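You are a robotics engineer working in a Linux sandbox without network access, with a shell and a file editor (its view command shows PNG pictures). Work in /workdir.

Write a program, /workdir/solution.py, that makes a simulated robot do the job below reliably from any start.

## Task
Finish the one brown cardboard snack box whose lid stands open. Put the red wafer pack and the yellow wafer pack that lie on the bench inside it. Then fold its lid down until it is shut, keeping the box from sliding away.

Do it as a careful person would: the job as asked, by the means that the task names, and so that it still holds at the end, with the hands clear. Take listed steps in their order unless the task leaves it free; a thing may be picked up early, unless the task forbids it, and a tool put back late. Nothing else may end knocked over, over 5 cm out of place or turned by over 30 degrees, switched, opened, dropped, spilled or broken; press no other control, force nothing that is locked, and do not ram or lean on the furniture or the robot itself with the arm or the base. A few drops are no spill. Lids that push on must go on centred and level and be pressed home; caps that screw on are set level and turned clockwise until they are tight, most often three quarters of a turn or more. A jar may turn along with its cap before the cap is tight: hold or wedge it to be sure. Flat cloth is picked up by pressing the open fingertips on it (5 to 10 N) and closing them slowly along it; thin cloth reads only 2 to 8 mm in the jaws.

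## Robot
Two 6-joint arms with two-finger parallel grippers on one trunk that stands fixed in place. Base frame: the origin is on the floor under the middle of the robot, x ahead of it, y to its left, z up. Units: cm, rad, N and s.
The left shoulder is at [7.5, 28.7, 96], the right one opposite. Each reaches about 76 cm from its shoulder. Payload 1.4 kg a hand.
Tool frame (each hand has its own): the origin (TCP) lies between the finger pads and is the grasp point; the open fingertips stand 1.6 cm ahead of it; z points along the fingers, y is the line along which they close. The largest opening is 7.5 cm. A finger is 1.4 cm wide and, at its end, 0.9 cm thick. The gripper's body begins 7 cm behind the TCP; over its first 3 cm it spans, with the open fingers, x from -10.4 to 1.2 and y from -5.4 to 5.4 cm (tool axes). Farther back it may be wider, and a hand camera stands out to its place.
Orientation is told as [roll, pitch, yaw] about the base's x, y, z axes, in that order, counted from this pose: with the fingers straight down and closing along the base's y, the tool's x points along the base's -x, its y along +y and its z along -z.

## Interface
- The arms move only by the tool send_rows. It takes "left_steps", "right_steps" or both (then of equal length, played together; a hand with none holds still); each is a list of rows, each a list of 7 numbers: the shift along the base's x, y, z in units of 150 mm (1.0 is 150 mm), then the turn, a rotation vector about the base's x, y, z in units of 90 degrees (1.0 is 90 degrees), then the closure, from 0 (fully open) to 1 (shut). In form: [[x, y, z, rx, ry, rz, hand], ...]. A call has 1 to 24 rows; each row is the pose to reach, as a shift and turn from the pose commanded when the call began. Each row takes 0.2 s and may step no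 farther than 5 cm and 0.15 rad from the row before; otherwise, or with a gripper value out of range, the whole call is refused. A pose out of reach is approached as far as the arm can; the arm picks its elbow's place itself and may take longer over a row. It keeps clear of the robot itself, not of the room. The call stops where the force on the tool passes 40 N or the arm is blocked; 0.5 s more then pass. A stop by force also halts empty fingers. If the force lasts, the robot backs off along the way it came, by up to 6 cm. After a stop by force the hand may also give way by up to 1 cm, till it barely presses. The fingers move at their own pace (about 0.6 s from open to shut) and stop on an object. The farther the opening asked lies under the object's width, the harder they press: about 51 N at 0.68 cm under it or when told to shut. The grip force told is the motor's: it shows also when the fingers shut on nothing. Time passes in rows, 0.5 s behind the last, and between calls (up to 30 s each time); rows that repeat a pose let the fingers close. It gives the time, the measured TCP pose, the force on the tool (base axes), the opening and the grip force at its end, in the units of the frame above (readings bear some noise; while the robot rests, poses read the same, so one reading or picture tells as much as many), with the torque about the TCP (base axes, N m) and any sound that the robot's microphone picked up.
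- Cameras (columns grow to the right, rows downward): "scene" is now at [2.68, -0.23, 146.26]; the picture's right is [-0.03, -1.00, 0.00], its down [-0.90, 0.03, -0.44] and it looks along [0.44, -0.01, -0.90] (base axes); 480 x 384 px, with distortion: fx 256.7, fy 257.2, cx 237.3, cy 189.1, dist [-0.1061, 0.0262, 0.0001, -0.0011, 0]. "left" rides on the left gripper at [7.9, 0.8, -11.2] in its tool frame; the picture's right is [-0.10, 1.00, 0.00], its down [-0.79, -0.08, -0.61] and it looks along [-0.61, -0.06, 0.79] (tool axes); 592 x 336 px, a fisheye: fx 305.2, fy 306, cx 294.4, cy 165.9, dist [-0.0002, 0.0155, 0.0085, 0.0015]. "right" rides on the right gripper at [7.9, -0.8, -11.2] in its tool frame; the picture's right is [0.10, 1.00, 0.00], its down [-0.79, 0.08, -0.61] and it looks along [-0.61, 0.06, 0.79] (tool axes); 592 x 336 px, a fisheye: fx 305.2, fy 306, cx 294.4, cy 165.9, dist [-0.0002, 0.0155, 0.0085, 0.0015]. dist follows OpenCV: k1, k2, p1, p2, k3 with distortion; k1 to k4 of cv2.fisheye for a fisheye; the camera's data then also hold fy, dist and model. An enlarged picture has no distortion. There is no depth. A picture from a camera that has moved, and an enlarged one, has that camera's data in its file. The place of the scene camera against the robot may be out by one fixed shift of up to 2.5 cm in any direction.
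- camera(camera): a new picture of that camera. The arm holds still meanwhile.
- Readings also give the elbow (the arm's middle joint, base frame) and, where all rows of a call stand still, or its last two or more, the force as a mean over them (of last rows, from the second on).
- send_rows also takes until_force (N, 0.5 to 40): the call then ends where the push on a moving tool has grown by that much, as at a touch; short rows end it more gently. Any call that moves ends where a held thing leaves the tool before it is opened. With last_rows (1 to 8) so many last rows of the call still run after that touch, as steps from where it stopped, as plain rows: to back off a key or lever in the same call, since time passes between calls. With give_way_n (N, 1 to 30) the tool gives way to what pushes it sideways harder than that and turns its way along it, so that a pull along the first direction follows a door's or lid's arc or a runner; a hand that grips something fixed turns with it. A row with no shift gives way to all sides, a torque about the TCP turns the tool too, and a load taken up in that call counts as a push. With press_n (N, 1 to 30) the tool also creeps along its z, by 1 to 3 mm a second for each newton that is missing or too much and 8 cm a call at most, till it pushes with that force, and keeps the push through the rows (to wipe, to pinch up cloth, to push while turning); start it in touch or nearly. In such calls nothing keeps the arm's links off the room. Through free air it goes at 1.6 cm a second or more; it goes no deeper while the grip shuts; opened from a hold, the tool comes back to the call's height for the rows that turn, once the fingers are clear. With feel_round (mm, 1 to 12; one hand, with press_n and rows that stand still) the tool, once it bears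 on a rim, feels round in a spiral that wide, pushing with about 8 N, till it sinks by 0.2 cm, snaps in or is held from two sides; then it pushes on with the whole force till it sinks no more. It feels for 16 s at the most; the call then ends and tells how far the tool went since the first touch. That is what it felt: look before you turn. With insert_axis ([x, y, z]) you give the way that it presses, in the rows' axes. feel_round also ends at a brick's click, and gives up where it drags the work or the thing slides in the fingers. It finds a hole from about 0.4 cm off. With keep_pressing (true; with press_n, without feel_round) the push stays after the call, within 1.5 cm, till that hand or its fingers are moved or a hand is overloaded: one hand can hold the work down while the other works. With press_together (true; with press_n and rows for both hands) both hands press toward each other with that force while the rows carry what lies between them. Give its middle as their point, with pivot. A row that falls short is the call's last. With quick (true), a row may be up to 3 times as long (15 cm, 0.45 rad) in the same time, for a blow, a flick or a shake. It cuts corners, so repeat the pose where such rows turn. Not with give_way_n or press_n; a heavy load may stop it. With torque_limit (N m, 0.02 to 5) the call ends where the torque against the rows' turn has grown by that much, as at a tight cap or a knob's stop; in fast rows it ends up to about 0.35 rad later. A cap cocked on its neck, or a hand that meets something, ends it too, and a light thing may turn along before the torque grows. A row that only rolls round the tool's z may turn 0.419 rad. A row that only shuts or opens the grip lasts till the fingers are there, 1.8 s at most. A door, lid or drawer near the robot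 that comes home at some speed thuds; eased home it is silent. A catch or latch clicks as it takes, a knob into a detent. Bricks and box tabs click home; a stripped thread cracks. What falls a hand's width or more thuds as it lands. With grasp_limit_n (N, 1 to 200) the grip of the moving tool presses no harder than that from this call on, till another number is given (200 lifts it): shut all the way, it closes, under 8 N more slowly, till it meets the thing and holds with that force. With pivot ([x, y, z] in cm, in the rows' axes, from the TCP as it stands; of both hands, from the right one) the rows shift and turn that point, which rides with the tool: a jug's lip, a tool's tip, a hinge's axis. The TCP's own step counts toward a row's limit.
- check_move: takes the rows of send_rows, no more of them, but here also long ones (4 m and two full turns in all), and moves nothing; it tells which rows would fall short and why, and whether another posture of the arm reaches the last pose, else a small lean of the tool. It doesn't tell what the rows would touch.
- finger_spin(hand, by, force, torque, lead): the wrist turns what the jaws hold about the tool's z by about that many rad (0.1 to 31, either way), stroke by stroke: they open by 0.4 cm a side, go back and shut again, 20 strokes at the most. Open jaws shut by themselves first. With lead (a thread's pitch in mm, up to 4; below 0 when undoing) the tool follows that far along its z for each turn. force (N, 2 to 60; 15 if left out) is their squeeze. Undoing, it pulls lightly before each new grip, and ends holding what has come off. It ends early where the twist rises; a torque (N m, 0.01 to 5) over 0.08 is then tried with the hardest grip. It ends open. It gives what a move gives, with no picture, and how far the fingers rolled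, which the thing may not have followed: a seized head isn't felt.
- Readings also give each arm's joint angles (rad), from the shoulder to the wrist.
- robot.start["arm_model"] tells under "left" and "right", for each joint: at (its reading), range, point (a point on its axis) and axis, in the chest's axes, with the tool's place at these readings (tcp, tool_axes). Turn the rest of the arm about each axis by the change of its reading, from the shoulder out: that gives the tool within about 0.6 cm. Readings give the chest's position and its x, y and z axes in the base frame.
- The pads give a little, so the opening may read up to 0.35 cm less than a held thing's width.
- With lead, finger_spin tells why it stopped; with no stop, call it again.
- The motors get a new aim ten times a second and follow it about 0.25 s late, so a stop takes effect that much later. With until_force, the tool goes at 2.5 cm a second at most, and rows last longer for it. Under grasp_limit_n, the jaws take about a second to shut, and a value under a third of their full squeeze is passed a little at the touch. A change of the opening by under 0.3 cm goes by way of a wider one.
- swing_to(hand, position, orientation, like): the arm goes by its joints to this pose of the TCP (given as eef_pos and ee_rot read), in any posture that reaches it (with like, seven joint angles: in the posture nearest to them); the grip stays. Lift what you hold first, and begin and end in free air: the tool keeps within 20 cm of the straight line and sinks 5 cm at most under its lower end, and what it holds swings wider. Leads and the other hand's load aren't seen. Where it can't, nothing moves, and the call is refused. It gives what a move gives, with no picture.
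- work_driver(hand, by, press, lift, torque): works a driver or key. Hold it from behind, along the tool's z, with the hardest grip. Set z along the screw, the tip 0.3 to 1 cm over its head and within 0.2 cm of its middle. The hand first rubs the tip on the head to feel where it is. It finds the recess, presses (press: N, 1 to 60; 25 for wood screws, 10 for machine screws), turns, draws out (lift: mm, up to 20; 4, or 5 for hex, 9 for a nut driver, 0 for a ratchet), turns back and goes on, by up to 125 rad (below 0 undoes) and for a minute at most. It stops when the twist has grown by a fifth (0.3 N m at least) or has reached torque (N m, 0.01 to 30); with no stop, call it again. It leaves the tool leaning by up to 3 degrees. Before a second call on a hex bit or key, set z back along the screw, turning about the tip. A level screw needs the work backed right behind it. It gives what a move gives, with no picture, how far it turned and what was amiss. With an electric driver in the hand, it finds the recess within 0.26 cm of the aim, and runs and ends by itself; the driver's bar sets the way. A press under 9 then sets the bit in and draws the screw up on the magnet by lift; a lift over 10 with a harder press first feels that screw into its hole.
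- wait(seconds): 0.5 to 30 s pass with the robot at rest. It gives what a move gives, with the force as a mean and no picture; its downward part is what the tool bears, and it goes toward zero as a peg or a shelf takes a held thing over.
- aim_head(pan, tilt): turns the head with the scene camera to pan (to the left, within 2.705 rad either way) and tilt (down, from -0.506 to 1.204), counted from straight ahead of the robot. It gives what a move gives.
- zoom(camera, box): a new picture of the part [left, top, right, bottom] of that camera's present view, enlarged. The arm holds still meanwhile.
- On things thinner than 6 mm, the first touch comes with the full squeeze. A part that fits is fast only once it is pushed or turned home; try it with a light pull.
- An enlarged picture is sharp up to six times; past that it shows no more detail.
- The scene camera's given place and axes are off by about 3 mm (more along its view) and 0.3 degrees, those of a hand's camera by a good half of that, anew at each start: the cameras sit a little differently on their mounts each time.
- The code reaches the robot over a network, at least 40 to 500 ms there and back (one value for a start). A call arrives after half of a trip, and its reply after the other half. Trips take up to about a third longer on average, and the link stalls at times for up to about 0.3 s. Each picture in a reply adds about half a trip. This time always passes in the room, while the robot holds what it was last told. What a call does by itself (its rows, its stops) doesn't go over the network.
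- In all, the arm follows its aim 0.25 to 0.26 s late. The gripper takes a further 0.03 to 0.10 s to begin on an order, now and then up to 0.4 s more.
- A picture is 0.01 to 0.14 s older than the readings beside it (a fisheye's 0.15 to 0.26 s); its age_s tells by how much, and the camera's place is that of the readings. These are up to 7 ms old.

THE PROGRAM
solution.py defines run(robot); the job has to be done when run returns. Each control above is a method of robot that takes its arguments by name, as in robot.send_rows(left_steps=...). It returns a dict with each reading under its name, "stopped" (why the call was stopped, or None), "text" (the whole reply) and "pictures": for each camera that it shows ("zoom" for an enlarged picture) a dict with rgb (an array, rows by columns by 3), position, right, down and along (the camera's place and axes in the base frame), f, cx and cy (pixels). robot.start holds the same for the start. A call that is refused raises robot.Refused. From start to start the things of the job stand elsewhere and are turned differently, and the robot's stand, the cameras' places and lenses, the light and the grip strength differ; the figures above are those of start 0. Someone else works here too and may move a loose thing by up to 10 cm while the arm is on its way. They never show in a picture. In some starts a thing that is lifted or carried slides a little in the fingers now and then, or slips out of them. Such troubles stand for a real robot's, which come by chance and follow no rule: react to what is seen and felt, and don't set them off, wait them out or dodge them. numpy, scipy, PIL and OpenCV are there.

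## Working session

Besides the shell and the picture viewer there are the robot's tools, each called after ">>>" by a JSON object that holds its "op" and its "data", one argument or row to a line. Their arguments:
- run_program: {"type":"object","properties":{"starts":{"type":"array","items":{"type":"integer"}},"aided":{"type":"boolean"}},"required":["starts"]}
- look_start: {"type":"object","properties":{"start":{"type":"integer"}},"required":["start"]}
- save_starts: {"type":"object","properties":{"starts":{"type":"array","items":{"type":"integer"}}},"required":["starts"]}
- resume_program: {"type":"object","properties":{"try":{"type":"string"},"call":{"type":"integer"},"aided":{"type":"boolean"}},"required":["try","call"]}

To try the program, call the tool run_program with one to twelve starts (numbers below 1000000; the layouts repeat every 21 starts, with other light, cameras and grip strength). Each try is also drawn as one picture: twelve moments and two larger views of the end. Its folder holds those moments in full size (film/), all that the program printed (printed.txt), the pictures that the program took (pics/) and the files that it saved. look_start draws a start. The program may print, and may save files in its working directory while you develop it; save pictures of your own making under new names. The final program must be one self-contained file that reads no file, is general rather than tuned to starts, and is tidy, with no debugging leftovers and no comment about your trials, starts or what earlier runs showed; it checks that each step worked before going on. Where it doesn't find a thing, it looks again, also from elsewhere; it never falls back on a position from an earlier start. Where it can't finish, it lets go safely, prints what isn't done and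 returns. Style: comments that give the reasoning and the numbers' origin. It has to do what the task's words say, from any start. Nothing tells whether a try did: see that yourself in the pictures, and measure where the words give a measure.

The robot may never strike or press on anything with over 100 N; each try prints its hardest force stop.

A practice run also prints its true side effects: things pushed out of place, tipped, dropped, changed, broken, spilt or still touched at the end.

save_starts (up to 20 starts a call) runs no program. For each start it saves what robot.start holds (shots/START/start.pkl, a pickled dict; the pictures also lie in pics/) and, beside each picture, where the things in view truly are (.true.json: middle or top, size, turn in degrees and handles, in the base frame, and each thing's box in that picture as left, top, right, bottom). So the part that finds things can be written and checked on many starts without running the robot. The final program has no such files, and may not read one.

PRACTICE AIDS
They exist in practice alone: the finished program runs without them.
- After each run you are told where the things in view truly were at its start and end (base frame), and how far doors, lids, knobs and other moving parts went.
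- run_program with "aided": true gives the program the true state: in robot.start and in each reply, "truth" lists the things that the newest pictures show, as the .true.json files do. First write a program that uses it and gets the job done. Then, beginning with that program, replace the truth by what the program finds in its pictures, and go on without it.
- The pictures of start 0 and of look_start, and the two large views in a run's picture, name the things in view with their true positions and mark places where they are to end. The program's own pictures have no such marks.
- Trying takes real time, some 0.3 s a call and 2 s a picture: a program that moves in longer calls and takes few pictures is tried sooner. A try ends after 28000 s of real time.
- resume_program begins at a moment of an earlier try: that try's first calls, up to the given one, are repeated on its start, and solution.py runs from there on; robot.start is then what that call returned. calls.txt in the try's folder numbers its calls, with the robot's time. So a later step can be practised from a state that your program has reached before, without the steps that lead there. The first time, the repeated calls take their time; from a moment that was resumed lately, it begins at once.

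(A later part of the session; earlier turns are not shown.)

>>> {"op": "run_program", "data": {
  "starts": [32,33,34,35,36,37,38,39,40,41],
  "aided": true
}}

```text
start 32: the program ran to its end; ended at 317 s after 112 calls; force stops 0; side effects: none; picture: runs/024_start32/film.png
truly, at the start (base frame, cm): wafer pack middle [43.3, -15.9, 72.0], turned -61.0 degrees; snack box top [59.9, 0.6, 71.1], turned -8.0 degrees; wafer pack middle [45.7, 15.7, 72.0], turned 140.0 degrees; lid middle [61.1, 8.9, 83.8], turned to 117.4 degrees (shut 0.0, open 115.0); snack box middle [59.9, 0.6, 74.2], turned -8.0 degrees
truly, at the end (base frame, cm): wafer pack middle [63.5, 0.3, 72.1], turned 82.0 degrees; snack box top [60.0, 0.7, 71.1], turned -8.0 degrees; wafer pack middle [57.9, -0.2, 73.2], turned 172.0 degrees; lid middle [59.9, -0.3, 77.0], turned to 0.8 degrees (shut 0.0, open 115.0)
truly, parts that move: lid turns from 0 (shut) to 115 (open) degrees: 117.4 at the start, -0 to 119.1 on the way, 0.8 at the end; left front corner flap turns from 0 (shut) to 90 (open) degrees: 3.6 at the start, 3.6 to 3.6 on the way, 3.6 at the end; left side wall turns from 0 (shut) to 90 (open) degrees: 2.2 at the start, 2.2 to 2.2 on the way, 2.2 at the end; front wall turns from 0 (shut) to 90 (open) degrees: 0 at the start, 0 to 0 on the way, 0 at the end; left front corner flap turns from 0 (shut) to 90 (open) degrees: 178.2 at the start, 178.2 to 178.2 on the way, 178.2 at the end; left side wall turns from 0 (shut) to 90 (open) degrees: 2.5 at the start, 2.5 to 2.5 on the way, 2.5 at the end; left back corner flap turns from 0 (shut) to 90 (open) degrees: 0.1 at the start, 0.1 to 0.1 on the way, 0.1 at the end; front wall turns from 0 (shut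) to 90 (open) degrees: -0 at the start, -0 to -0 on the way, -0 at the end
Both packs are in the box and its lid is shut.

start 33: the program ran to its end; ended at 322 s after 111 calls; force stops 0; side effects: none; picture: runs/024_start33/film.png
truly, at the start (base frame, cm): wafer pack middle [54.8, -40.3, 72.0], turned 143.0 degrees; snack box top [64.0, -1.4, 71.1], turned -175.0 degrees; wafer pack middle [48.1, 22.9, 72.0], turned -126.0 degrees; lid middle [64.8, -9.8, 83.8], turned to 117.4 degrees (shut 0.0, open 115.0)
truly, at the end (base frame, cm): wafer pack middle [64.0, 0.9, 72.1], turned -176.0 degrees; snack box top [64.1, -1.2, 71.1], turned -175.0 degrees; wafer pack middle [63.6, -2.3, 73.7], turned 144.0 degrees; lid middle [64.0, -0.2, 77.0], turned to 0.8 degrees (shut 0.0, open 115.0)
truly, parts that move: lid turns from 0 (shut) to 115 (open) degrees: 117.4 at the start, -0 to 118.3 on the way, 0.8 at the end; left front corner flap turns from 0 (shut) to 90 (open) degrees: 3.6 at the start, 3.6 to 3.6 on the way, 3.6 at the end; left front corner flap turns from 0 (shut) to 90 (open) degrees: 3.6 at the start, 3.6 to 3.6 on the way, 3.6 at the end; left side wall turns from 0 (shut) to 90 (open) degrees: 2.2 at the start, 2.2 to 2.2 on the way, 2.2 at the end; front wall turns from 0 (shut) to 90 (open) degrees: 0 at the start, 0 to 0 on the way, 0 at the end; left front corner flap turns from 0 (shut) to 90 (open) degrees: 178.2 at the start, 178.2 to 178.2 on the way, 178.2 at the end; left front corner flap turns from 0 (shut) to 90 (open) degrees: 1.1 at the start, 1.1 to 1.1 on the way, 1.1 at the end; left side wall front tab turns from 0 (shut) to 60 (open) degrees: -0 at the start, -0 to -0 on the way, -0 at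 the end
Both packs are in the box and its lid is shut.

start 34: the program ran to its end; ended at 316 s after 115 calls; force stops 0; side effects: none; picture: runs/024_start34/film.png
truly, at the start (base frame, cm): wafer pack middle [55.6, -33.8, 72.0], turned -44.0 degrees; snack box top [52.0, -6.1, 71.1], turned -123.0 degrees; wafer pack middle [41.0, 27.4, 72.0], turned 107.0 degrees; lid middle [59.1, -10.7, 83.8], turned to 117.4 degrees (shut 0.0, open 115.0); snack box middle [52.0, -6.1, 74.2], turned -123.0 degrees
truly, at the end (base frame, cm): wafer pack middle [52.8, -4.5, 72.1], turned -30.0 degrees; snack box top [52.0, -5.8, 71.1], turned -123.0 degrees; wafer pack middle [50.1, -8.5, 72.1], turned 149.0 degrees; lid middle [51.1, -5.2, 77.0], turned to 0.8 degrees (shut 0.0, open 115.0)
truly, parts that move: lid turns from 0 (shut) to 115 (open) degrees: 117.4 at the start, -0 to 118.2 on the way, 0.8 at the end; left front corner flap turns from 0 (shut) to 90 (open) degrees: 3.6 at the start, 3.6 to 3.6 on the way, 3.6 at the end; front wall turns from 0 (shut) to 90 (open) degrees: 0 at the start, 0 to 0 on the way, 0 at the end; left front corner flap tab turns from 0 (shut) to 60 (open) degrees: -0 at the start, -0 to -0 on the way, -0 at the end; left front corner flap turns from 0 (shut) to 90 (open) degrees: 3.6 at the start, 3.6 to 3.6 on the way, 3.6 at the end; left front corner flap turns from 0 (shut) to 90 (open) degrees: 1.1 at the start, 1.1 to 1.1 on the way, 1.1 at the end; front wall turns from 0 (shut) to 90 (open) degrees: 0 at the start, 0 to 0 on the way, 0 at the end; front wall turns from 0 (shut) to 90 (open) degrees: 0 at the start, 0 to 0 on the way, 0 at the end
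Both packs are in the box and its lid is shut.

start 35: the program ran to its end; ended at 295 s after 121 calls; force stops 0; side effects: none; picture: runs/024_start35/film.png
truly, at the start (base frame, cm): wafer pack middle [45.8, -20.4, 72.0], turned 129.0 degrees; snack box top [52.6, -0.6, 71.1], turned -64.0 degrees; wafer pack middle [62.4, 16.0, 72.0], turned 84.0 degrees; lid middle [60.1, 3.1, 83.8], turned to 117.4 degrees (shut 0.0, open 115.0); snack box middle [52.6, -0.6, 74.2], turned -64.0 degrees
truly, at the end (base frame, cm): wafer pack middle [51.9, 0.9, 72.1], turned -153.0 degrees; wafer pack middle [53.9, -3.3, 72.1], turned -154.0 degrees; lid middle [51.9, -1.4, 77.0], turned to 0.8 degrees (shut 0.0, open 115.0)
truly, parts that move: lid turns from 0 (shut) to 115 (open) degrees: 117.4 at the start, -0 to 117.4 on the way, 0.8 at the end; left front corner flap turns from 0 (shut) to 90 (open) degrees: 3.6 at the start, 3.6 to 178.2 on the way, 178.2 at the end; left front corner flap tab turns from 0 (shut) to 60 (open) degrees: -0 at the start, -0 to -0 on the way, -0 at the end; left front corner flap turns from 0 (shut) to 90 (open) degrees: 3.6 at the start, 3.6 to 3.6 on the way, 3.6 at the end; left front corner flap turns from 0 (shut) to 90 (open) degrees: 1.1 at the start, 1.1 to 1.1 on the way, 1.1 at the end; left side wall front tab turns from 0 (shut) to 60 (open) degrees: -0 at the start, -0 to -0 on the way, -0 at the end; front wall turns from 0 (shut) to 90 (open) degrees: 0 at the start, 0 to 0 on the way, 0 at the end; front wall turns from 0 (shut) to 90 (open) degrees: 0 at the start, 0 to 0 on the way, 0 at the end
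Both packs are in the box and its lid is shut.

start 36: the program ran to its end; ended at 298 s after 111 calls; force stops 0; side effects: none; picture: runs/024_start36/film.png
truly, at the start (base frame, cm): wafer pack middle [57.9, -11.3, 72.0], turned 61.0 degrees; snack box top [47.3, 2.7, 71.1], turned -99.0 degrees; wafer pack middle [61.9, 29.1, 72.0], turned 124.0 degrees; lid middle [55.6, 1.4, 83.8], turned to 117.3 degrees (shut 0.0, open 115.0); snack box middle [47.3, 2.7, 74.2], turned -99.0 degrees
truly, at the end (base frame, cm): wafer pack middle [47.6, 5.7, 72.1], turned -10.0 degrees; snack box top [47.4, 3.1, 71.1], turned -99.0 degrees; wafer pack middle [46.6, 0.0, 72.1], turned 172.0 degrees; lid middle [46.4, 3.3, 77.0], turned to 0.8 degrees (shut 0.0, open 115.0)
truly, parts that move: lid turns from 0 (shut) to 115 (open) degrees: 117.3 at the start, -0 to 118.4 on the way, 0.8 at the end; left front corner flap turns from 0 (shut) to 90 (open) degrees: 3.6 at the start, 3.6 to 178.2 on the way, 3.6 at the end; front wall turns from 0 (shut) to 90 (open) degrees: 0 at the start, 0 to 0 on the way, 0 at the end; right front corner flap turns from 0 (shut) to 90 (open) degrees: 0 at the start, 0 to 0 on the way, 0 at the end; left side wall turns from 0 (shut) to 90 (open) degrees: 2.5 at the start, 2.2 to 2.5 on the way, 2.2 at the end; right side wall turns from 0 (shut) to 90 (open) degrees: 0 at the start, 0 to 0 on the way, 0 at the end; left front corner flap turns from 0 (shut) to 90 (open) degrees: 3.6 at the start, 3.6 to 3.6 on the way, 3.6 at the end; left front corner flap turns from 0 (shut) to 90 (open) degrees: 1.1 at the start, 1.1 to 1.1 on the way, 1.1 at the end
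Both packs are in the box and its lid is shut.

start 37: the program ran to its end; ended at 292 s after 115 calls; force stops 0; side effects: none; picture: runs/024_start37/film.png
truly, at the start (base frame, cm): wafer pack middle [52.2, -27.9, 72.0], turned -56.0 degrees; snack box top [50.8, 3.8, 71.1], turned 8.0 degrees; wafer pack middle [66.0, 11.7, 72.0], turned 141.0 degrees; lid middle [49.6, 12.1, 83.8], turned to 117.4 degrees (shut 0.0, open 115.0); snack box middle [50.8, 3.8, 74.2], turned 8.0 degrees
truly, at the end (base frame, cm): wafer pack middle [53.6, 4.2, 72.1], turned 98.0 degrees; snack box top [51.0, 3.8, 71.1], turned 8.0 degrees; wafer pack middle [49.6, 4.1, 73.5], turned -130.0 degrees; lid middle [51.1, 2.7, 77.0], turned to 0.8 degrees (shut 0.0, open 115.0)
truly, parts that move: lid turns from 0 (shut) to 115 (open) degrees: 117.4 at the start, -0 to 119.2 on the way, 0.8 at the end; left front corner flap turns from 0 (shut) to 90 (open) degrees: 3.6 at the start, 3.6 to 178.2 on the way, 3.6 at the end; left side wall turns from 0 (shut) to 90 (open) degrees: 2.2 at the start, 2.2 to 2.5 on the way, 2.2 at the end; left side wall front tab turns from 0 (shut) to 60 (open) degrees: -0 at the start, -0 to -0 on the way, -0 at the end; left side wall rear tab turns from 0 (shut) to 60 (open) degrees: -0 at the start, -0 to -0 on the way, -0 at the end; front wall turns from 0 (shut) to 90 (open) degrees: 0 at the start, 0 to 0 on the way, 0 at the end; right front corner flap turns from 0 (shut) to 90 (open) degrees: 0 at the start, 0 to 0 on the way, 0 at the end; front wall turns from 0 (shut) to 90 (open) degrees: 0 at the start, 0 to 0 on the way, 0 at the end
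Both packs are in the box and its lid is shut.

start 38: the program ran to its end; ended at 323 s after 127 calls; force stops 0; side effects: none; picture: runs/024_start38/film.png
truly, at the start (base frame, cm): wafer pack middle [56.9, -3.1, 72.0], turned -5.0 degrees; snack box top [61.3, 9.7, 71.1], turned -180.0 degrees; wafer pack middle [60.4, 24.4, 72.0], turned 109.0 degrees; lid middle [61.3, 1.3, 83.8], turned to 117.4 degrees (shut 0.0, open 115.0); snack box middle [61.3, 9.7, 74.2], turned -180.0 degrees
truly, at the end (base frame, cm): wafer pack middle [63.5, 10.0, 72.1], turned -90.0 degrees; snack box top [61.3, 9.8, 71.1], turned -180.0 degrees; wafer pack middle [59.4, 8.7, 73.4], turned 175.0 degrees; lid middle [61.3, 10.8, 77.0], turned to 0.8 degrees (shut 0.0, open 115.0)
truly, parts that move: lid turns from 0 (shut) to 115 (open) degrees: 117.4 at the start, -0 to 117.9 on the way, 0.8 at the end; left front corner flap turns from 0 (shut) to 90 (open) degrees: 3.6 at the start, 3.6 to 3.6 on the way, 3.6 at the end; front wall turns from 0 (shut) to 90 (open) degrees: 0 at the start, 0 to 0 on the way, 0 at the end; right front corner flap turns from 0 (shut) to 90 (open) degrees: 0 at the start, 0 to 0 on the way, 0 at the end; left side wall turns from 0 (shut) to 90 (open) degrees: 2.5 at the start, 2.5 to 2.5 on the way, 2.5 at the end; left side wall turns from 0 (shut) to 90 (open) degrees: 2.2 at the start, 2.2 to 2.2 on the way, 2.2 at the end; left front corner flap turns from 0 (shut) to 90 (open) degrees: 178.2 at the start, 178.2 to 178.2 on the way, 178.2 at the end; left side wall rear tab turns from 0 (shut) to 60 (open) degrees: -0 at the start, -0 to -0 on the way, -0 at the end
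Both packs are in the box and its lid is shut.

start 39: the program ran to its end; ended at 449 s after 156 calls; force stops 0; side effects: none; picture: runs/024_start39/film.png
truly, at the start (base frame, cm): wafer pack middle [56.1, -26.9, 72.0], turned 86.0 degrees; snack box top [58.6, 9.3, 71.1], turned -90.0 degrees; wafer pack middle [51.8, 26.1, 72.0], turned 91.0 degrees; lid middle [67.0, 9.3, 83.8], turned to 117.4 degrees (shut 0.0, open 115.0); snack box middle [58.6, 9.3, 74.2], turned -90.0 degrees
truly, at the end (base frame, cm): wafer pack middle [58.2, 11.0, 72.1], turned 179.0 degrees; snack box top [58.6, 9.2, 71.1], turned -90.0 degrees; wafer pack middle [58.4, 6.6, 72.1], turned -180.0 degrees; lid middle [57.5, 9.2, 77.0], turned to 0.8 degrees (shut 0.0, open 115.0)
truly, parts that move: lid turns from 0 (shut) to 115 (open) degrees: 117.4 at the start, -0 to 117.7 on the way, 0.8 at the end; left side wall turns from 0 (shut) to 90 (open) degrees: 2.2 at the start, 2.2 to 2.5 on the way, 2.2 at the end; left front corner flap turns from 0 (shut) to 90 (open) degrees: 3.6 at the start, 3.6 to 178.2 on the way, 178.2 at the end; left back corner flap turns from 0 (shut) to 90 (open) degrees: 0.1 at the start, 0.1 to 0.1 on the way, 0.1 at the end; left front corner flap turns from 0 (shut) to 90 (open) degrees: 1.1 at the start, 1.1 to 1.1 on the way, 1.1 at the end; left front corner flap turns from 0 (shut) to 90 (open) degrees: 3.6 at the start, 3.6 to 3.6 on the way, 3.6 at the end; left back corner flap tab turns from 0 (shut) to 60 (open) degrees: -0 at the start, -0 to -0 on the way, -0 at the end; left front corner flap tab turns from 0 (shut) to 60 (open) degrees: 0 at the start, 0 to 0 on the way, 0 at the end
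Looking again: the right hand is held up on its way.
Both packs are in the box and its lid is shut.

start 40: the program ran to its end; ended at 293 s after 120 calls; force stops 0; side effects: none; picture: runs/024_start40/film.png
truly, at the start (base frame, cm): wafer pack middle [66.8, -23.6, 72.0], turned 170.0 degrees; snack box top [52.2, -6.6, 71.1], turned -118.0 degrees; wafer pack middle [62.4, 22.6, 72.0], turned 157.0 degrees; lid middle [59.6, -10.6, 83.8], turned to 117.4 degrees (shut 0.0, open 115.0); snack box middle [52.2, -6.6, 74.2], turned -118.0 degrees
truly, at the end (base frame, cm): wafer pack middle [50.6, -9.5, 72.1], turned 153.0 degrees; lid middle [51.3, -6.2, 77.0], turned to 0.8 degrees (shut 0.0, open 115.0)
truly, parts that move: lid turns from 0 (shut) to 115 (open) degrees: 117.4 at the start, -0 to 118 on the way, 0.8 at the end; left front corner flap turns from 0 (shut) to 90 (open) degrees: 3.6 at the start, 3.6 to 3.6 on the way, 3.6 at the end; left front corner flap turns from 0 (shut) to 90 (open) degrees: 1.1 at the start, 1.1 to 1.1 on the way, 1.1 at the end; front wall turns from 0 (shut) to 90 (open) degrees: 0 at the start, 0 to 0 on the way, 0 at the end; front wall turns from 0 (shut) to 90 (open) degrees: 0 at the start, 0 to 0 on the way, 0 at the end; left front corner flap tab turns from 0 (shut) to 60 (open) degrees: -0 at the start, -0 to -0 on the way, -0 at the end; left front corner flap turns from 0 (shut) to 90 (open) degrees: 3.6 at the start, 3.6 to 178.2 on the way, 3.6 at the end; right front corner flap tab turns from 0 (shut) to 60 (open) degrees: 0.1 at the start, 0.1 to 0.1 on the way, 0.1 at the end
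Both packs are in the box and its lid is shut.

start 41: the program ran to its end; ended at 281 s after 116 calls; force stops 0; side effects: none; picture: runs/024_start41/film.png
truly, at the start (base frame, cm): wafer pack middle [42.6, -33.8, 72.0], turned -125.0 degrees; snack box top [51.1, -8.4, 71.1], turned -128.0 degrees; wafer pack middle [60.4, 15.5, 72.0], turned -165.0 degrees; lid middle [57.7, -13.6, 83.8], turned to 117.4 degrees (shut 0.0, open 115.0); snack box middle [51.1, -8.4, 74.2], turned -128.0 degrees
truly, at the end (base frame, cm): wafer pack middle [52.3, -6.5, 72.1], turned 142.0 degrees; wafer pack middle [49.2, -10.6, 72.1], turned 141.0 degrees; lid middle [50.2, -7.6, 77.0], turned to 0.8 degrees (shut 0.0, open 115.0)
truly, parts that move: lid turns from 0 (shut) to 115 (open) degrees: 117.4 at the start, -0 to 117.9 on the way, 0.8 at the end; left front corner flap turns from 0 (shut) to 90 (open) degrees: 3.6 at the start, 3.6 to 178.2 on the way, 178.2 at the end; front wall turns from 0 (shut) to 90 (open) degrees: 0 at the start, 0 to 0 on the way, 0 at the end; left front corner flap tab turns from 0 (shut) to 60 (open) degrees: -0 at the start, -0 to -0 on the way, -0 at the end; left front corner flap turns from 0 (shut) to 90 (open) degrees: 3.6 at the start, 3.6 to 3.6 on the way, 3.6 at the end; left front corner flap turns from 0 (shut) to 90 (open) degrees: 1.1 at the start, 1.1 to 1.1 on the way, 1.1 at the end; front wall turns from 0 (shut) to 90 (open) degrees: 0 at the start, 0 to 0 on the way, 0 at the end; front wall turns from 0 (shut) to 90 (open) degrees: 0 at the start, 0 to 0 on the way, 0 at the end
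Both packs are in the box and its lid is shut.
```

```bash
cd /workdir; python3 dev/sm.py 023 024 | cut -c1-600; grep -c "??" runs/02[34]*/log.txt | grep -v ":0"
```

```text
023_start21 Frr Frr R5.3 Fly Fly R6.2 C1.2r8 thud t290.2
023_start23 Frr Frr R2.4 Fly Fly R5.0 C1.4r8 thud t257.6
023_start25 Frr Frr R1.9 Fly Fly R3.2 C2.6r8 t262.9
024_start32 Frr Frr R2.8 Fly Fly R5.9 C1.0l8 thud t314.1
024_start33 Frr Frr R4.5 Fly Fly R7.4 C1.3r8 thud t319.9
024_start34 Frr Frr R1.9 Fly Fly R4.3 C2.1r8 thud t313.4
024_start35 Frr Frr Frr R2.0 Fly Fly R3.7 C2.5l8 thud t292.3
024_start36 Frr Frr Frr R1.0 Fly Fly R3.3 C3.0r8 t295.8
024_start37 Frr Frr R4.4 Fly Fly R6.9 C1.1l8 thud t289.6
024_start38 DRAG Flr Flr R4.5 Fly R6.0 C1.4r8 thud t320.2
024_start39 Frr Frr Frr R5.0 !the right hand is held up on its way R5.0 Fly Fly Fly R3.9 C5.4l8 t445.9
024_start40 Frr Frr Frr R0.7 Fly Fly R3.2 C2.4r8 thud t290.6
024_start41 Frr Frr R1.9 Fly Fly Fly R3.9 pack:v082=0.79 C1.7r8 thud t278.3
```

```bash
cd /workdir; ls; ls runs | tail -30; wc -l src/*.py; cat runs/024_start39/log.txt | head -120
```

```text
dev
pics
runs
shots
solution.py
src
start0
tab.py
017_start13
018_start10
018_start18
019_start21
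019_start22
019_start23
019_start24
019_start25
019_start26
019_start27
019_start28
019_start29
019_start30
019_start31
020_start25
021_start25
022_start0
023_start21
023_start23
023_start25
024_start32
024_start33
024_start34
024_start35
024_start36
024_start37
024_start38
024_start39
024_start40
024_start41
  230 src/a_geometry.py
  460 src/b_vision.py
  580 src/c_planning.py
  615 src/d_job.py
 1885 total
 > survey 
      T pack [56.1, -26.9, 72.0] 86.0 0 box [58.6, 9.3, 71.1] -90.0 pack [51.8, 26.1, 72.0] 91.0 0 lid 117.4 
   - search_box v006 2.05 72.00 -> Fit(0.69 n432 P([59.  10.5 71.8] z[ 0. -0.  1.] y-90))  [1.7s]
   - fit_nearby v007 -> Fit(0.65 n433 P([58.6 10.4 72.2] z[ 0.01 -0.    1.  ] y-90))  [0.4s]
   - measure_box Box(P([59.  10.5 71.8] z[ 0. -0.  1.] y-90) lid 117.4) -> Box(P([58.6 10.4 72.2] z[0. 0. 1.] y-90) lid 117.4)  [2.0s]
   > find_packs 
     - bare_spots v008 Box(P([58.6 10.4 72.2] z[0. 0. 1.] y-90) lid 117.4) ->  61 [ 47.   -54.    72.16] [77.   -6.5  72.16] [0.1s]
     - find_pack v009 yellow -> Fit(0.88 n177 P([51.4 27.1 73.9] z[ 0.02 -0.04  1.  ] y92))  [10.6s]
     - find_pack v010 red -> Fit(0.92 n177 P([ 55.2 -25.4  74.1] z[ 0.02 -0.05  1.  ] y88))  [8.2s]
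 > stow red
   - costs_of_sides red -> [2.31 2.37 0.   0.  ]  [2.7s]
   - direct_plan red [2.31 2.37 0.   0.  ] -> Plan(4.6 right G(0.3 P([ 55.3 -24.4  75.2] z[ 0.02  0.59 -0.81] y-92) roll 0 [0. 0. 5.]) None)  [7.7s]
   - relay_plan red [2.31 2.37 0.   0.  ] 4.64 -> None  [0.9s]
   > fetch red right G(0.3 P([ 55.3 -24.4  75.2] z[ 0.02  0.59 -0.81] y-92) roll 0 [0. 0. 5.])
     > visit_box right
       - travel right P([49.7  8.9 89.4] z[ 0.47  0.36 -0.81] y-61) -> None err [-0.31 -0.21  0.6 ] 0.7 lead [0.  0.  0.4] w7.52 [0.3s]
       - fit_nearby v013 -> Fit(0.59 n303 P([58.8  7.7 69.4] z[0.04 0.05 1.  ] y-89))  [5.9s]
       - align right P([58.8  7.7 69.4] z[0.04 0.05 1.  ] y-89) P([58.6 10.4 72.2] z[0. 0. 1.] y-90) -> None shift [-1.76  0.91  1.64] slack [-3.63  0.25  1.19] [0.0s]
   < fetch  -> False  [7.0s]
   - direct_plan red [2.31 2.37 0.   0.  ] -> Plan(5.0 right G(0.4 P([ 55.2 -25.1  75.5] z[ 0.06 -0.47 -0.88] y85) roll 5 [0. 0. 5.]) None)  [7.0s]
   - relay_plan red [2.31 2.37 0.   0.  ] 5.02 -> None  [0.8s]
   > fetch red right G(0.4 P([ 55.2 -25.1  75.5] z[ 0.06 -0.47 -0.88] y85) roll 5 [0. 0. 5.])
     - travel right P([ 54.7 -21.8  81.6] z[ 0.06 -0.47 -0.88] y85) -> None err [0.02 0.31 0.74] 0.5 lead [0.  0.  0.4] w6.2 [0.4s]
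     - find_pack v019 red -> Fit(0.97 n177 P([ 56.2 -26.5  73.3] z[-0.02 -0.    1.  ] y86))  [0.8s]
   < fetch  -> False  [2.3s]
   - direct_plan red [2.31 2.37 0.   0.  ] -> Plan(5.3 right G(0.7 P([ 56.1 -26.1  74.7] z[ 0.05 -0.47 -0.88] y84) roll 5 [0. 0. 5.]) None)  [6.5s]
   - relay_plan red [2.31 2.37 0.   0.  ] 5.30 -> None  [0.8s]
   > fetch red right G(0.7 P([ 56.1 -26.1  74.7] z[ 0.05 -0.47 -0.88] y84) roll 5 [0. 0. 5.])
     - travel right P([ 55.8 -22.8  80.8] z[ 0.05 -0.47 -0.88] y84) -> None err [0.08 0.17 0.77] 0.4 lead [0.  0.  0.4] w6.2 [0.1s]
     - find_pack v023 red -> Fit(1.06 n177 P([ 56.4 -26.5  73.4] z[-0.   -0.01  1.  ] y86))  [0.2s]
     - settle right P([ 56.2 -24.7  77.4] z[ 0.05 -0.47 -0.88] y84) -> None err [ 0.03 -0.01  0.17] 0.7 lead [-0.24 -0.35 -0.48] w6.2 [0.0s]
     - find_pack v026 red -> Fit(1.06 n141 P([ 56.2 -26.5  73.3] z[ 0.01 -0.01  1.  ] y86))  [0.1s]
     - settle right P([ 56.2 -26.1  74.7] z[ 0.05 -0.47 -0.88] y84) -> None err [-0.07 -0.04 -0.19] 0.2 lead [-0.16 -0.27 -0.45] w6.2 [0.1s]
     - find_pack v031 red -> Fit(1.07 n141 P([ 56.2 -26.4  73.3] z[0.01 0.   1.  ] y86))  [0.2s]
     - settle right P([ 56.2 -26.   74.7] z[ 0.05 -0.47 -0.88] y84) -> None err [-0.08 -0.02 -0.08] 0.3 lead [-0.06 -0.13 -0.15] w6.2 [0.1s]
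        T pack [56.2, -26.9, 72.0] 86.0 0 box [58.6, 9.3, 71.1] -90.0 pack [51.8, 26.1, 72.0] 91.0 0 lid 117.4 
     - work_jaws right -> None 4.01 [0.0s]
        T pack [55.7, -27.0, 75.8] 86.0 1 box [58.6, 9.3, 71.1] -90.0 pack [51.8, 26.1, 72.0] 91.0 0 lid 117.4 
     - find_held v037 red P([0.3 0.  1.3] z[-0.51  0.11 -0.85] y0) -> Fit(1.00 n116 P([0.5 0.2 1.3] z[-0.47  0.09 -0.88] y-0))  [0.6s]
     - sight_load right v037 -> None P([0.5 0.2 1.3] z[-0.47  0.09 -0.88] y-0) w4.01 [0.6s]
   < fetch  -> True  [2.9s]
   > put_in_box right [2.31 2.37 0.   0.  ]
     - travel right P([57.9 12.7 84.7] z[ 0.59  0.43 -0.68] y164) -> None err [0.   0.01 1.02] 0.5 lead [0.  0.  0.4] w4.01 [1.6s]
        T pack [57.4, 11.7, 83.0] -179.0 26 box [58.6, 9.3, 71.1] -90.0 pack [51.8, 26.1, 72.0] 91.0 0 lid 117.4 
     - find_held v040 red P([0.5 0.2 1.3] z[-0.47  0.09 -0.88] y-0) -> Fit(0.92 n115 P([0.5 0.2 1.2] z[-0.47  0.08 -0.88] y-0))  [4.0s]
     - sight_load right v040 -> None P([0.5 0.2 1.2] z[-0.47  0.08 -0.88] y-0) w4.01 [4.1s]
        T pack [57.4, 11.7, 82.9] -179.0 26 box [58.6, 9.3, 71.1] -90.0 pack [51.8, 26.1, 72.0] 91.0 0 lid 117.4 
     - fit_nearby v040 -> Fit(0.57 n185 P([59.1 11.  72.8] z[ 0.   -0.02  1.  ] y-89))  [0.7s]
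     - align right P([59.1 11.  72.8] z[ 0.   -0.02  1.  ] y-89) P([58.6 10.4 72.2] z[0. 0. 1.] y-90) -> None shift [-2.46  0.77  1.16] slack [-3.22  1.36  1.07] [0.0s]
     release Rel(5.0 P([57.9 12.7 76.5] z[ 0.59  0.43 -0.68] y164) [-3.7  0.   1.6]) pack at P([58.2 13.5 75.5] z[-0.16 -0.42  0.89] y-180) bench 72.16
     > let_go right Rel(5.0 P([57.9 12.7 76.5] z[ 0.59  0.43 -0.68] y164) [-3.7  0.   1.6])
       ! settle the right hand is held up on its way
     ! let_go the right hand is held up on its way
   ! put_in_box the right hand is held up on its way
 ! stow the right hand is held up on its way
 > survey 
      T pack [56.7, 11.5, 81.5] -179.0 25 box [58.6, 9.3, 71.1] -90.0 pack [51.8, 26.1, 72.0] 91.0 0 lid 117.4 
   - fit_nearby v047 -> Fit(0.69 n105 P([58.6 10.4 72.2] z[ 0. -0.  1.] y-90))  [0.2s]
   - measure_box Box(P([58.6 10.4 72.2] z[0. 0. 1.] y-90) lid 117.4) -> Box(P([58.6 10.4 72.2] z[0. 0. 1.] y-90) lid 117.4)  [1.1s]
   - travel right P([ 56.2 -26.   79.7] z[ 0.05 -0.47 -0.88] y84) 4.00 -> None err [-0.03  0.52  0.41] 0.6 lead [0.  0.  0.4] w4.02 [0.2s]
      T pack [56.7, -25.7, 77.8] 87.0 2 box [58.6, 9.3, 71.1] -90.0 pack [51.8, 26.1, 72.0] 91.0 0 lid 117.4 
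   - fit_nearby v050 -> Fit(0.65 n433 P([58.6 10.3 72.2] z[ 0.01 -0.    1.  ] y-90))  [0.3s]
   - measure_box Box(P([58.6 10.4 72.2] z[0. 0. 1.] y-90) lid 117.4) -> Box(P([58.6 10.3 72.2] z[0. 0. 1.] y-90) lid 117.4)  [2.0s]
   > find_packs 
     - bare_spots v051 Box(P([58.6 10.3 72.2] z[0. 0. 1.] y-90) lid 117.4) -> [] 0 [99. 99. 99.] [-99. -99. -99.] [0.1s]
     - find_pack v052 yellow -> Fit(0.96 n177 P([51.9 27.3 73.1] z[ 0.01 -0.04  1.  ] y92))  [2.6s]
 > stow red
   - costs_of_sides red -> [2.31 2.37 0.   0.  ]  [1.5s]
   > put_in_box right [2.31 2.37 0.   0.  ]
     > visit_box right
       - travel right P([49.7  8.9 89.4] z[ 0.47  0.36 -0.81] y-61) -> None err [-0.04 -0.33 -0.45] 1.6 lead [0.  0.  0.4] w4.02 [0.3s]
          T pack [51.0, 7.7, 86.9] -77.0 43 box [58.6, 9.3, 71.1] -90.0 pack [51.8, 26.1, 72.0] 91.0 0 lid 117.4 
       - fit_nearby v056 -> Fit(0.56 n229 P([57.9  9.6 72. ] z[0.01 0.03 1.  ] y-91))  [4.4s]
       - align right P([57.9  9.6 72. ] z[0.01 0.03 1.  ] y-91) P([58.6 10.3 72.2] z[0. 0. 1.] y-90) -> None shift [-2.03  0.31  1.03] slack [-4.61  0.19  0.99] [0.0s]
     - travel right P([57.9 11.2 84.7] z[ 0.6   0.42 -0.68] y164) -> None err [-0.14 -0.03  0.81] 0.4 lead [0.  0.  0.4] w4.02 [0.2s]
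        T pack [57.1, 10.9, 83.2] -180.0 25 box [58.6, 9.3, 71.1] -90.0 pack [51.8, 26.1, 72.0] 91.0 0 lid 117.4 
     - find_held v060 red P([0.5 0.2 1.2] z[-0.47  0.08 -0.88] y-0) -> Fit(0.87 n115 P([0.5 0.2 1.2] z[-0.47  0.07 -0.88] y-0))  [3.8s]
     - sight_load right v060 -> None P([0.5 0.2 1.2] z[-0.47  0.07 -0.88] y-0) w4.02 [3.9s]
        T pack [57.2, 10.9, 83.2] -180.0 25 box [58.6, 9.3, 71.1] -90.0 pack [51.8, 26.1, 72.0] 91.0 0 lid 117.4 
     - fit_nearby v060 -> Fit(0.56 n191 P([59.5 10.4 72.4] z[-0.01 -0.01  1.  ] y-90))  [0.6s]
     - align right P([59.5 10.4 72.4] z[-0.01 -0.01  1.  ] y-90) P([58.6 10.3 72.2] z[0. 0. 1.] y-90) -> None shift [-2.53  0.37  0.97] slack [-3.89 -0.2   0.63] [0.0s]
     release Rel(5.0 P([57.9 11.2 76.5] z[ 0.6   0.42 -0.68] y164) [-2.2  0.   1.6]) pack at P([58.2 12.  75.5] z[-0.16 -0.42  0.9 ] y-180) bench 72.16
     > let_go right Rel(5.0 P([57.9 11.2 76.5] z[ 0.6   0.42 -0.68] y164) [-2.2  0.   1.6])
       - settle right P([57.9 11.2 84.7] z[ 0.6   0.42 -0.68] y164) -> None err [0.01 0.01 0.63] 0.6 lead [ 0.36 -0.04  1.  ] w4.0 [0.0s]
       - settle right P([57.9 11.2 76.5] z[ 0.6   0.42 -0.68] y164) 1.00 -> None err [-0.07 -0.08 -0.47] 0.2 lead [ 0.07  0.01 -0.04] w4.0 [0.1s]
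          T pack [58.2, 11.1, 72.1] 179.0 0 box [58.6, 9.3, 71.1] -90.0 pack [51.8, 26.1, 72.0] 91.0 0 lid 117.5 
       - work_jaws right 4.90 -> None 4.88 [0.0s]
     > look_for right red
       > visit_box right red
         - travel right P([49.7  8.9 89.4] z[ 0.47  0.36 -0.81] y-61) -> None err [ 0.2   0.04 -0.33] 0.9 lead [0.  0.  0.4] w7.5 [0.3s]
         - fit_nearby v074 -> Fit(0.56 n320 P([57.7 10.2 71.8] z[0.01 0.01 1.  ] y-89))  [0.6s]
         - align right P([57.7 10.2 71.8] z[0.01 0.01 1.  ] y-89) P([58.6 10.3 72.2] z[0. 0. 1.] y-90) -> None shift [-2.11  0.49  1.1 ] slack [-4.59  0.42  1.19] [0.0s]
         - find_pack v074 red -> Fit(1.05 n136 P([58.4 12.4 72.8] z[ 0.   -0.06  1.  ] y179))  [0.6s]
       < visit_box  -> Fit(1.05 n136 P([58.4 12.4 72.8] z[ 0.   -0.06  1.  ] y179))  [2.2s]
     < look_for  -> True  [2.2s]
   < put_in_box  -> True  [13.0s]
 > survey 
   - fit_nearby v076 -> Fit(0.50 n37 P([58.7  9.9 72.2] z[0. 0. 1.] y-90))  [0.4s]
   - measure_box Box(P([58.6 10.3 72.2] z[0. 0. 1.] y-90) lid 117.4) -> None  [0.5s]
   - search_box v077 2.05 72.16 -> None  [0.1s]
   - search_box v077 1.57 72.16 -> None  [0.1s]
   - travel right P([ 22.4 -46.7 100.9] z[ 0.06 -0.05 -1.  ] y179) 4.00 -> None err [0.1  0.02 0.35] 0.5 lead [0.  0.  0.4] w7.5 [0.2s]
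   - fit_nearby v080 -> Fit(0.63 n433 P([58.6 10.4 72.2] z[ 0.01 -0.    1.  ] y-90))  [0.4s]
   - measure_box Box(P([58.6 10.3 72.2] z[0. 0. 1.] y-90) lid 117.4) -> Box(P([58.6 10.4 72.2] z[0. 0. 1.] y-90) lid 117.4)  [1.9s]
   > find_packs 
     - bare_spots v081 Box(P([58.6 10.4 72.2] z[0. 0. 1.] y-90) lid 117.4) ->  134 [ 47.   -54.    72.16] [77.   -6.5  72.16] [0.1s]
     - find_pack v082 yellow -> Fit(0.86 n177 P([51.8 27.8 73.2] z[-0. -0.  1.] y91))  [10.2s]
 > stow yellow
   - costs_of_sides yellow -> [0. 0. 0. 0.]  [0.0s]
   - direct_plan yellow [0. 0. 0. 0.] -> Plan(3.3 left G(0.0 P([51.8 28.1 74.2] z[ 0.   -0.47 -0.88] y91) roll 0 [0. 0. 5.]) None)  [7.7s]
   - relay_plan yellow [0. 0. 0. 0.] 3.35 -> None  [1.2s]
   > fetch yellow left G(0.0 P([51.8 28.1 74.2] z[ 0.   -0.47 -0.88] y91) roll 0 [0. 0. 5.])
     > visit_box left
       - travel left P([54.9  8.8 91.8] z[ 0.38 -0.14 -0.91] y117) -> None err [-0.21 -0.01  0.66] 0.5 lead [0.  0.  0.4] w7.52 [0.3s]
       - fit_nearby v084 -> Fit(0.65 n403 P([58.9  8.5 71.4] z[-0.    0.02  1.  ] y-88))  [5.1s]
       - align left P([58.9  8.5 71.4] z[-0.    0.02  1.  ] y-88) P([58.6 10.4 72.2] z[0. 0. 1.] y-90) -> None shift [-0.23  1.31  0.74] slack [ 0.54  0.25 -2.17] [0.0s]
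   < fetch  -> False  [6.3s]
   - direct_plan yellow [0. 0. 0. 0.] -> Plan(3.3 left G(0.0 P([51.8 28.1 74.2] z[ 0.   -0.47 -0.88] y91) roll 0 [0. 0. 5.]) None)  [5.8s]
   - relay_plan yellow [0. 0. 0. 0.] 3.35 -> None  [1.1s]
   > fetch yellow left G(0.0 P([51.8 28.1 74.2] z[ 0.   -0.47 -0.88] y91) roll 0 [0. 0. 5.])
```

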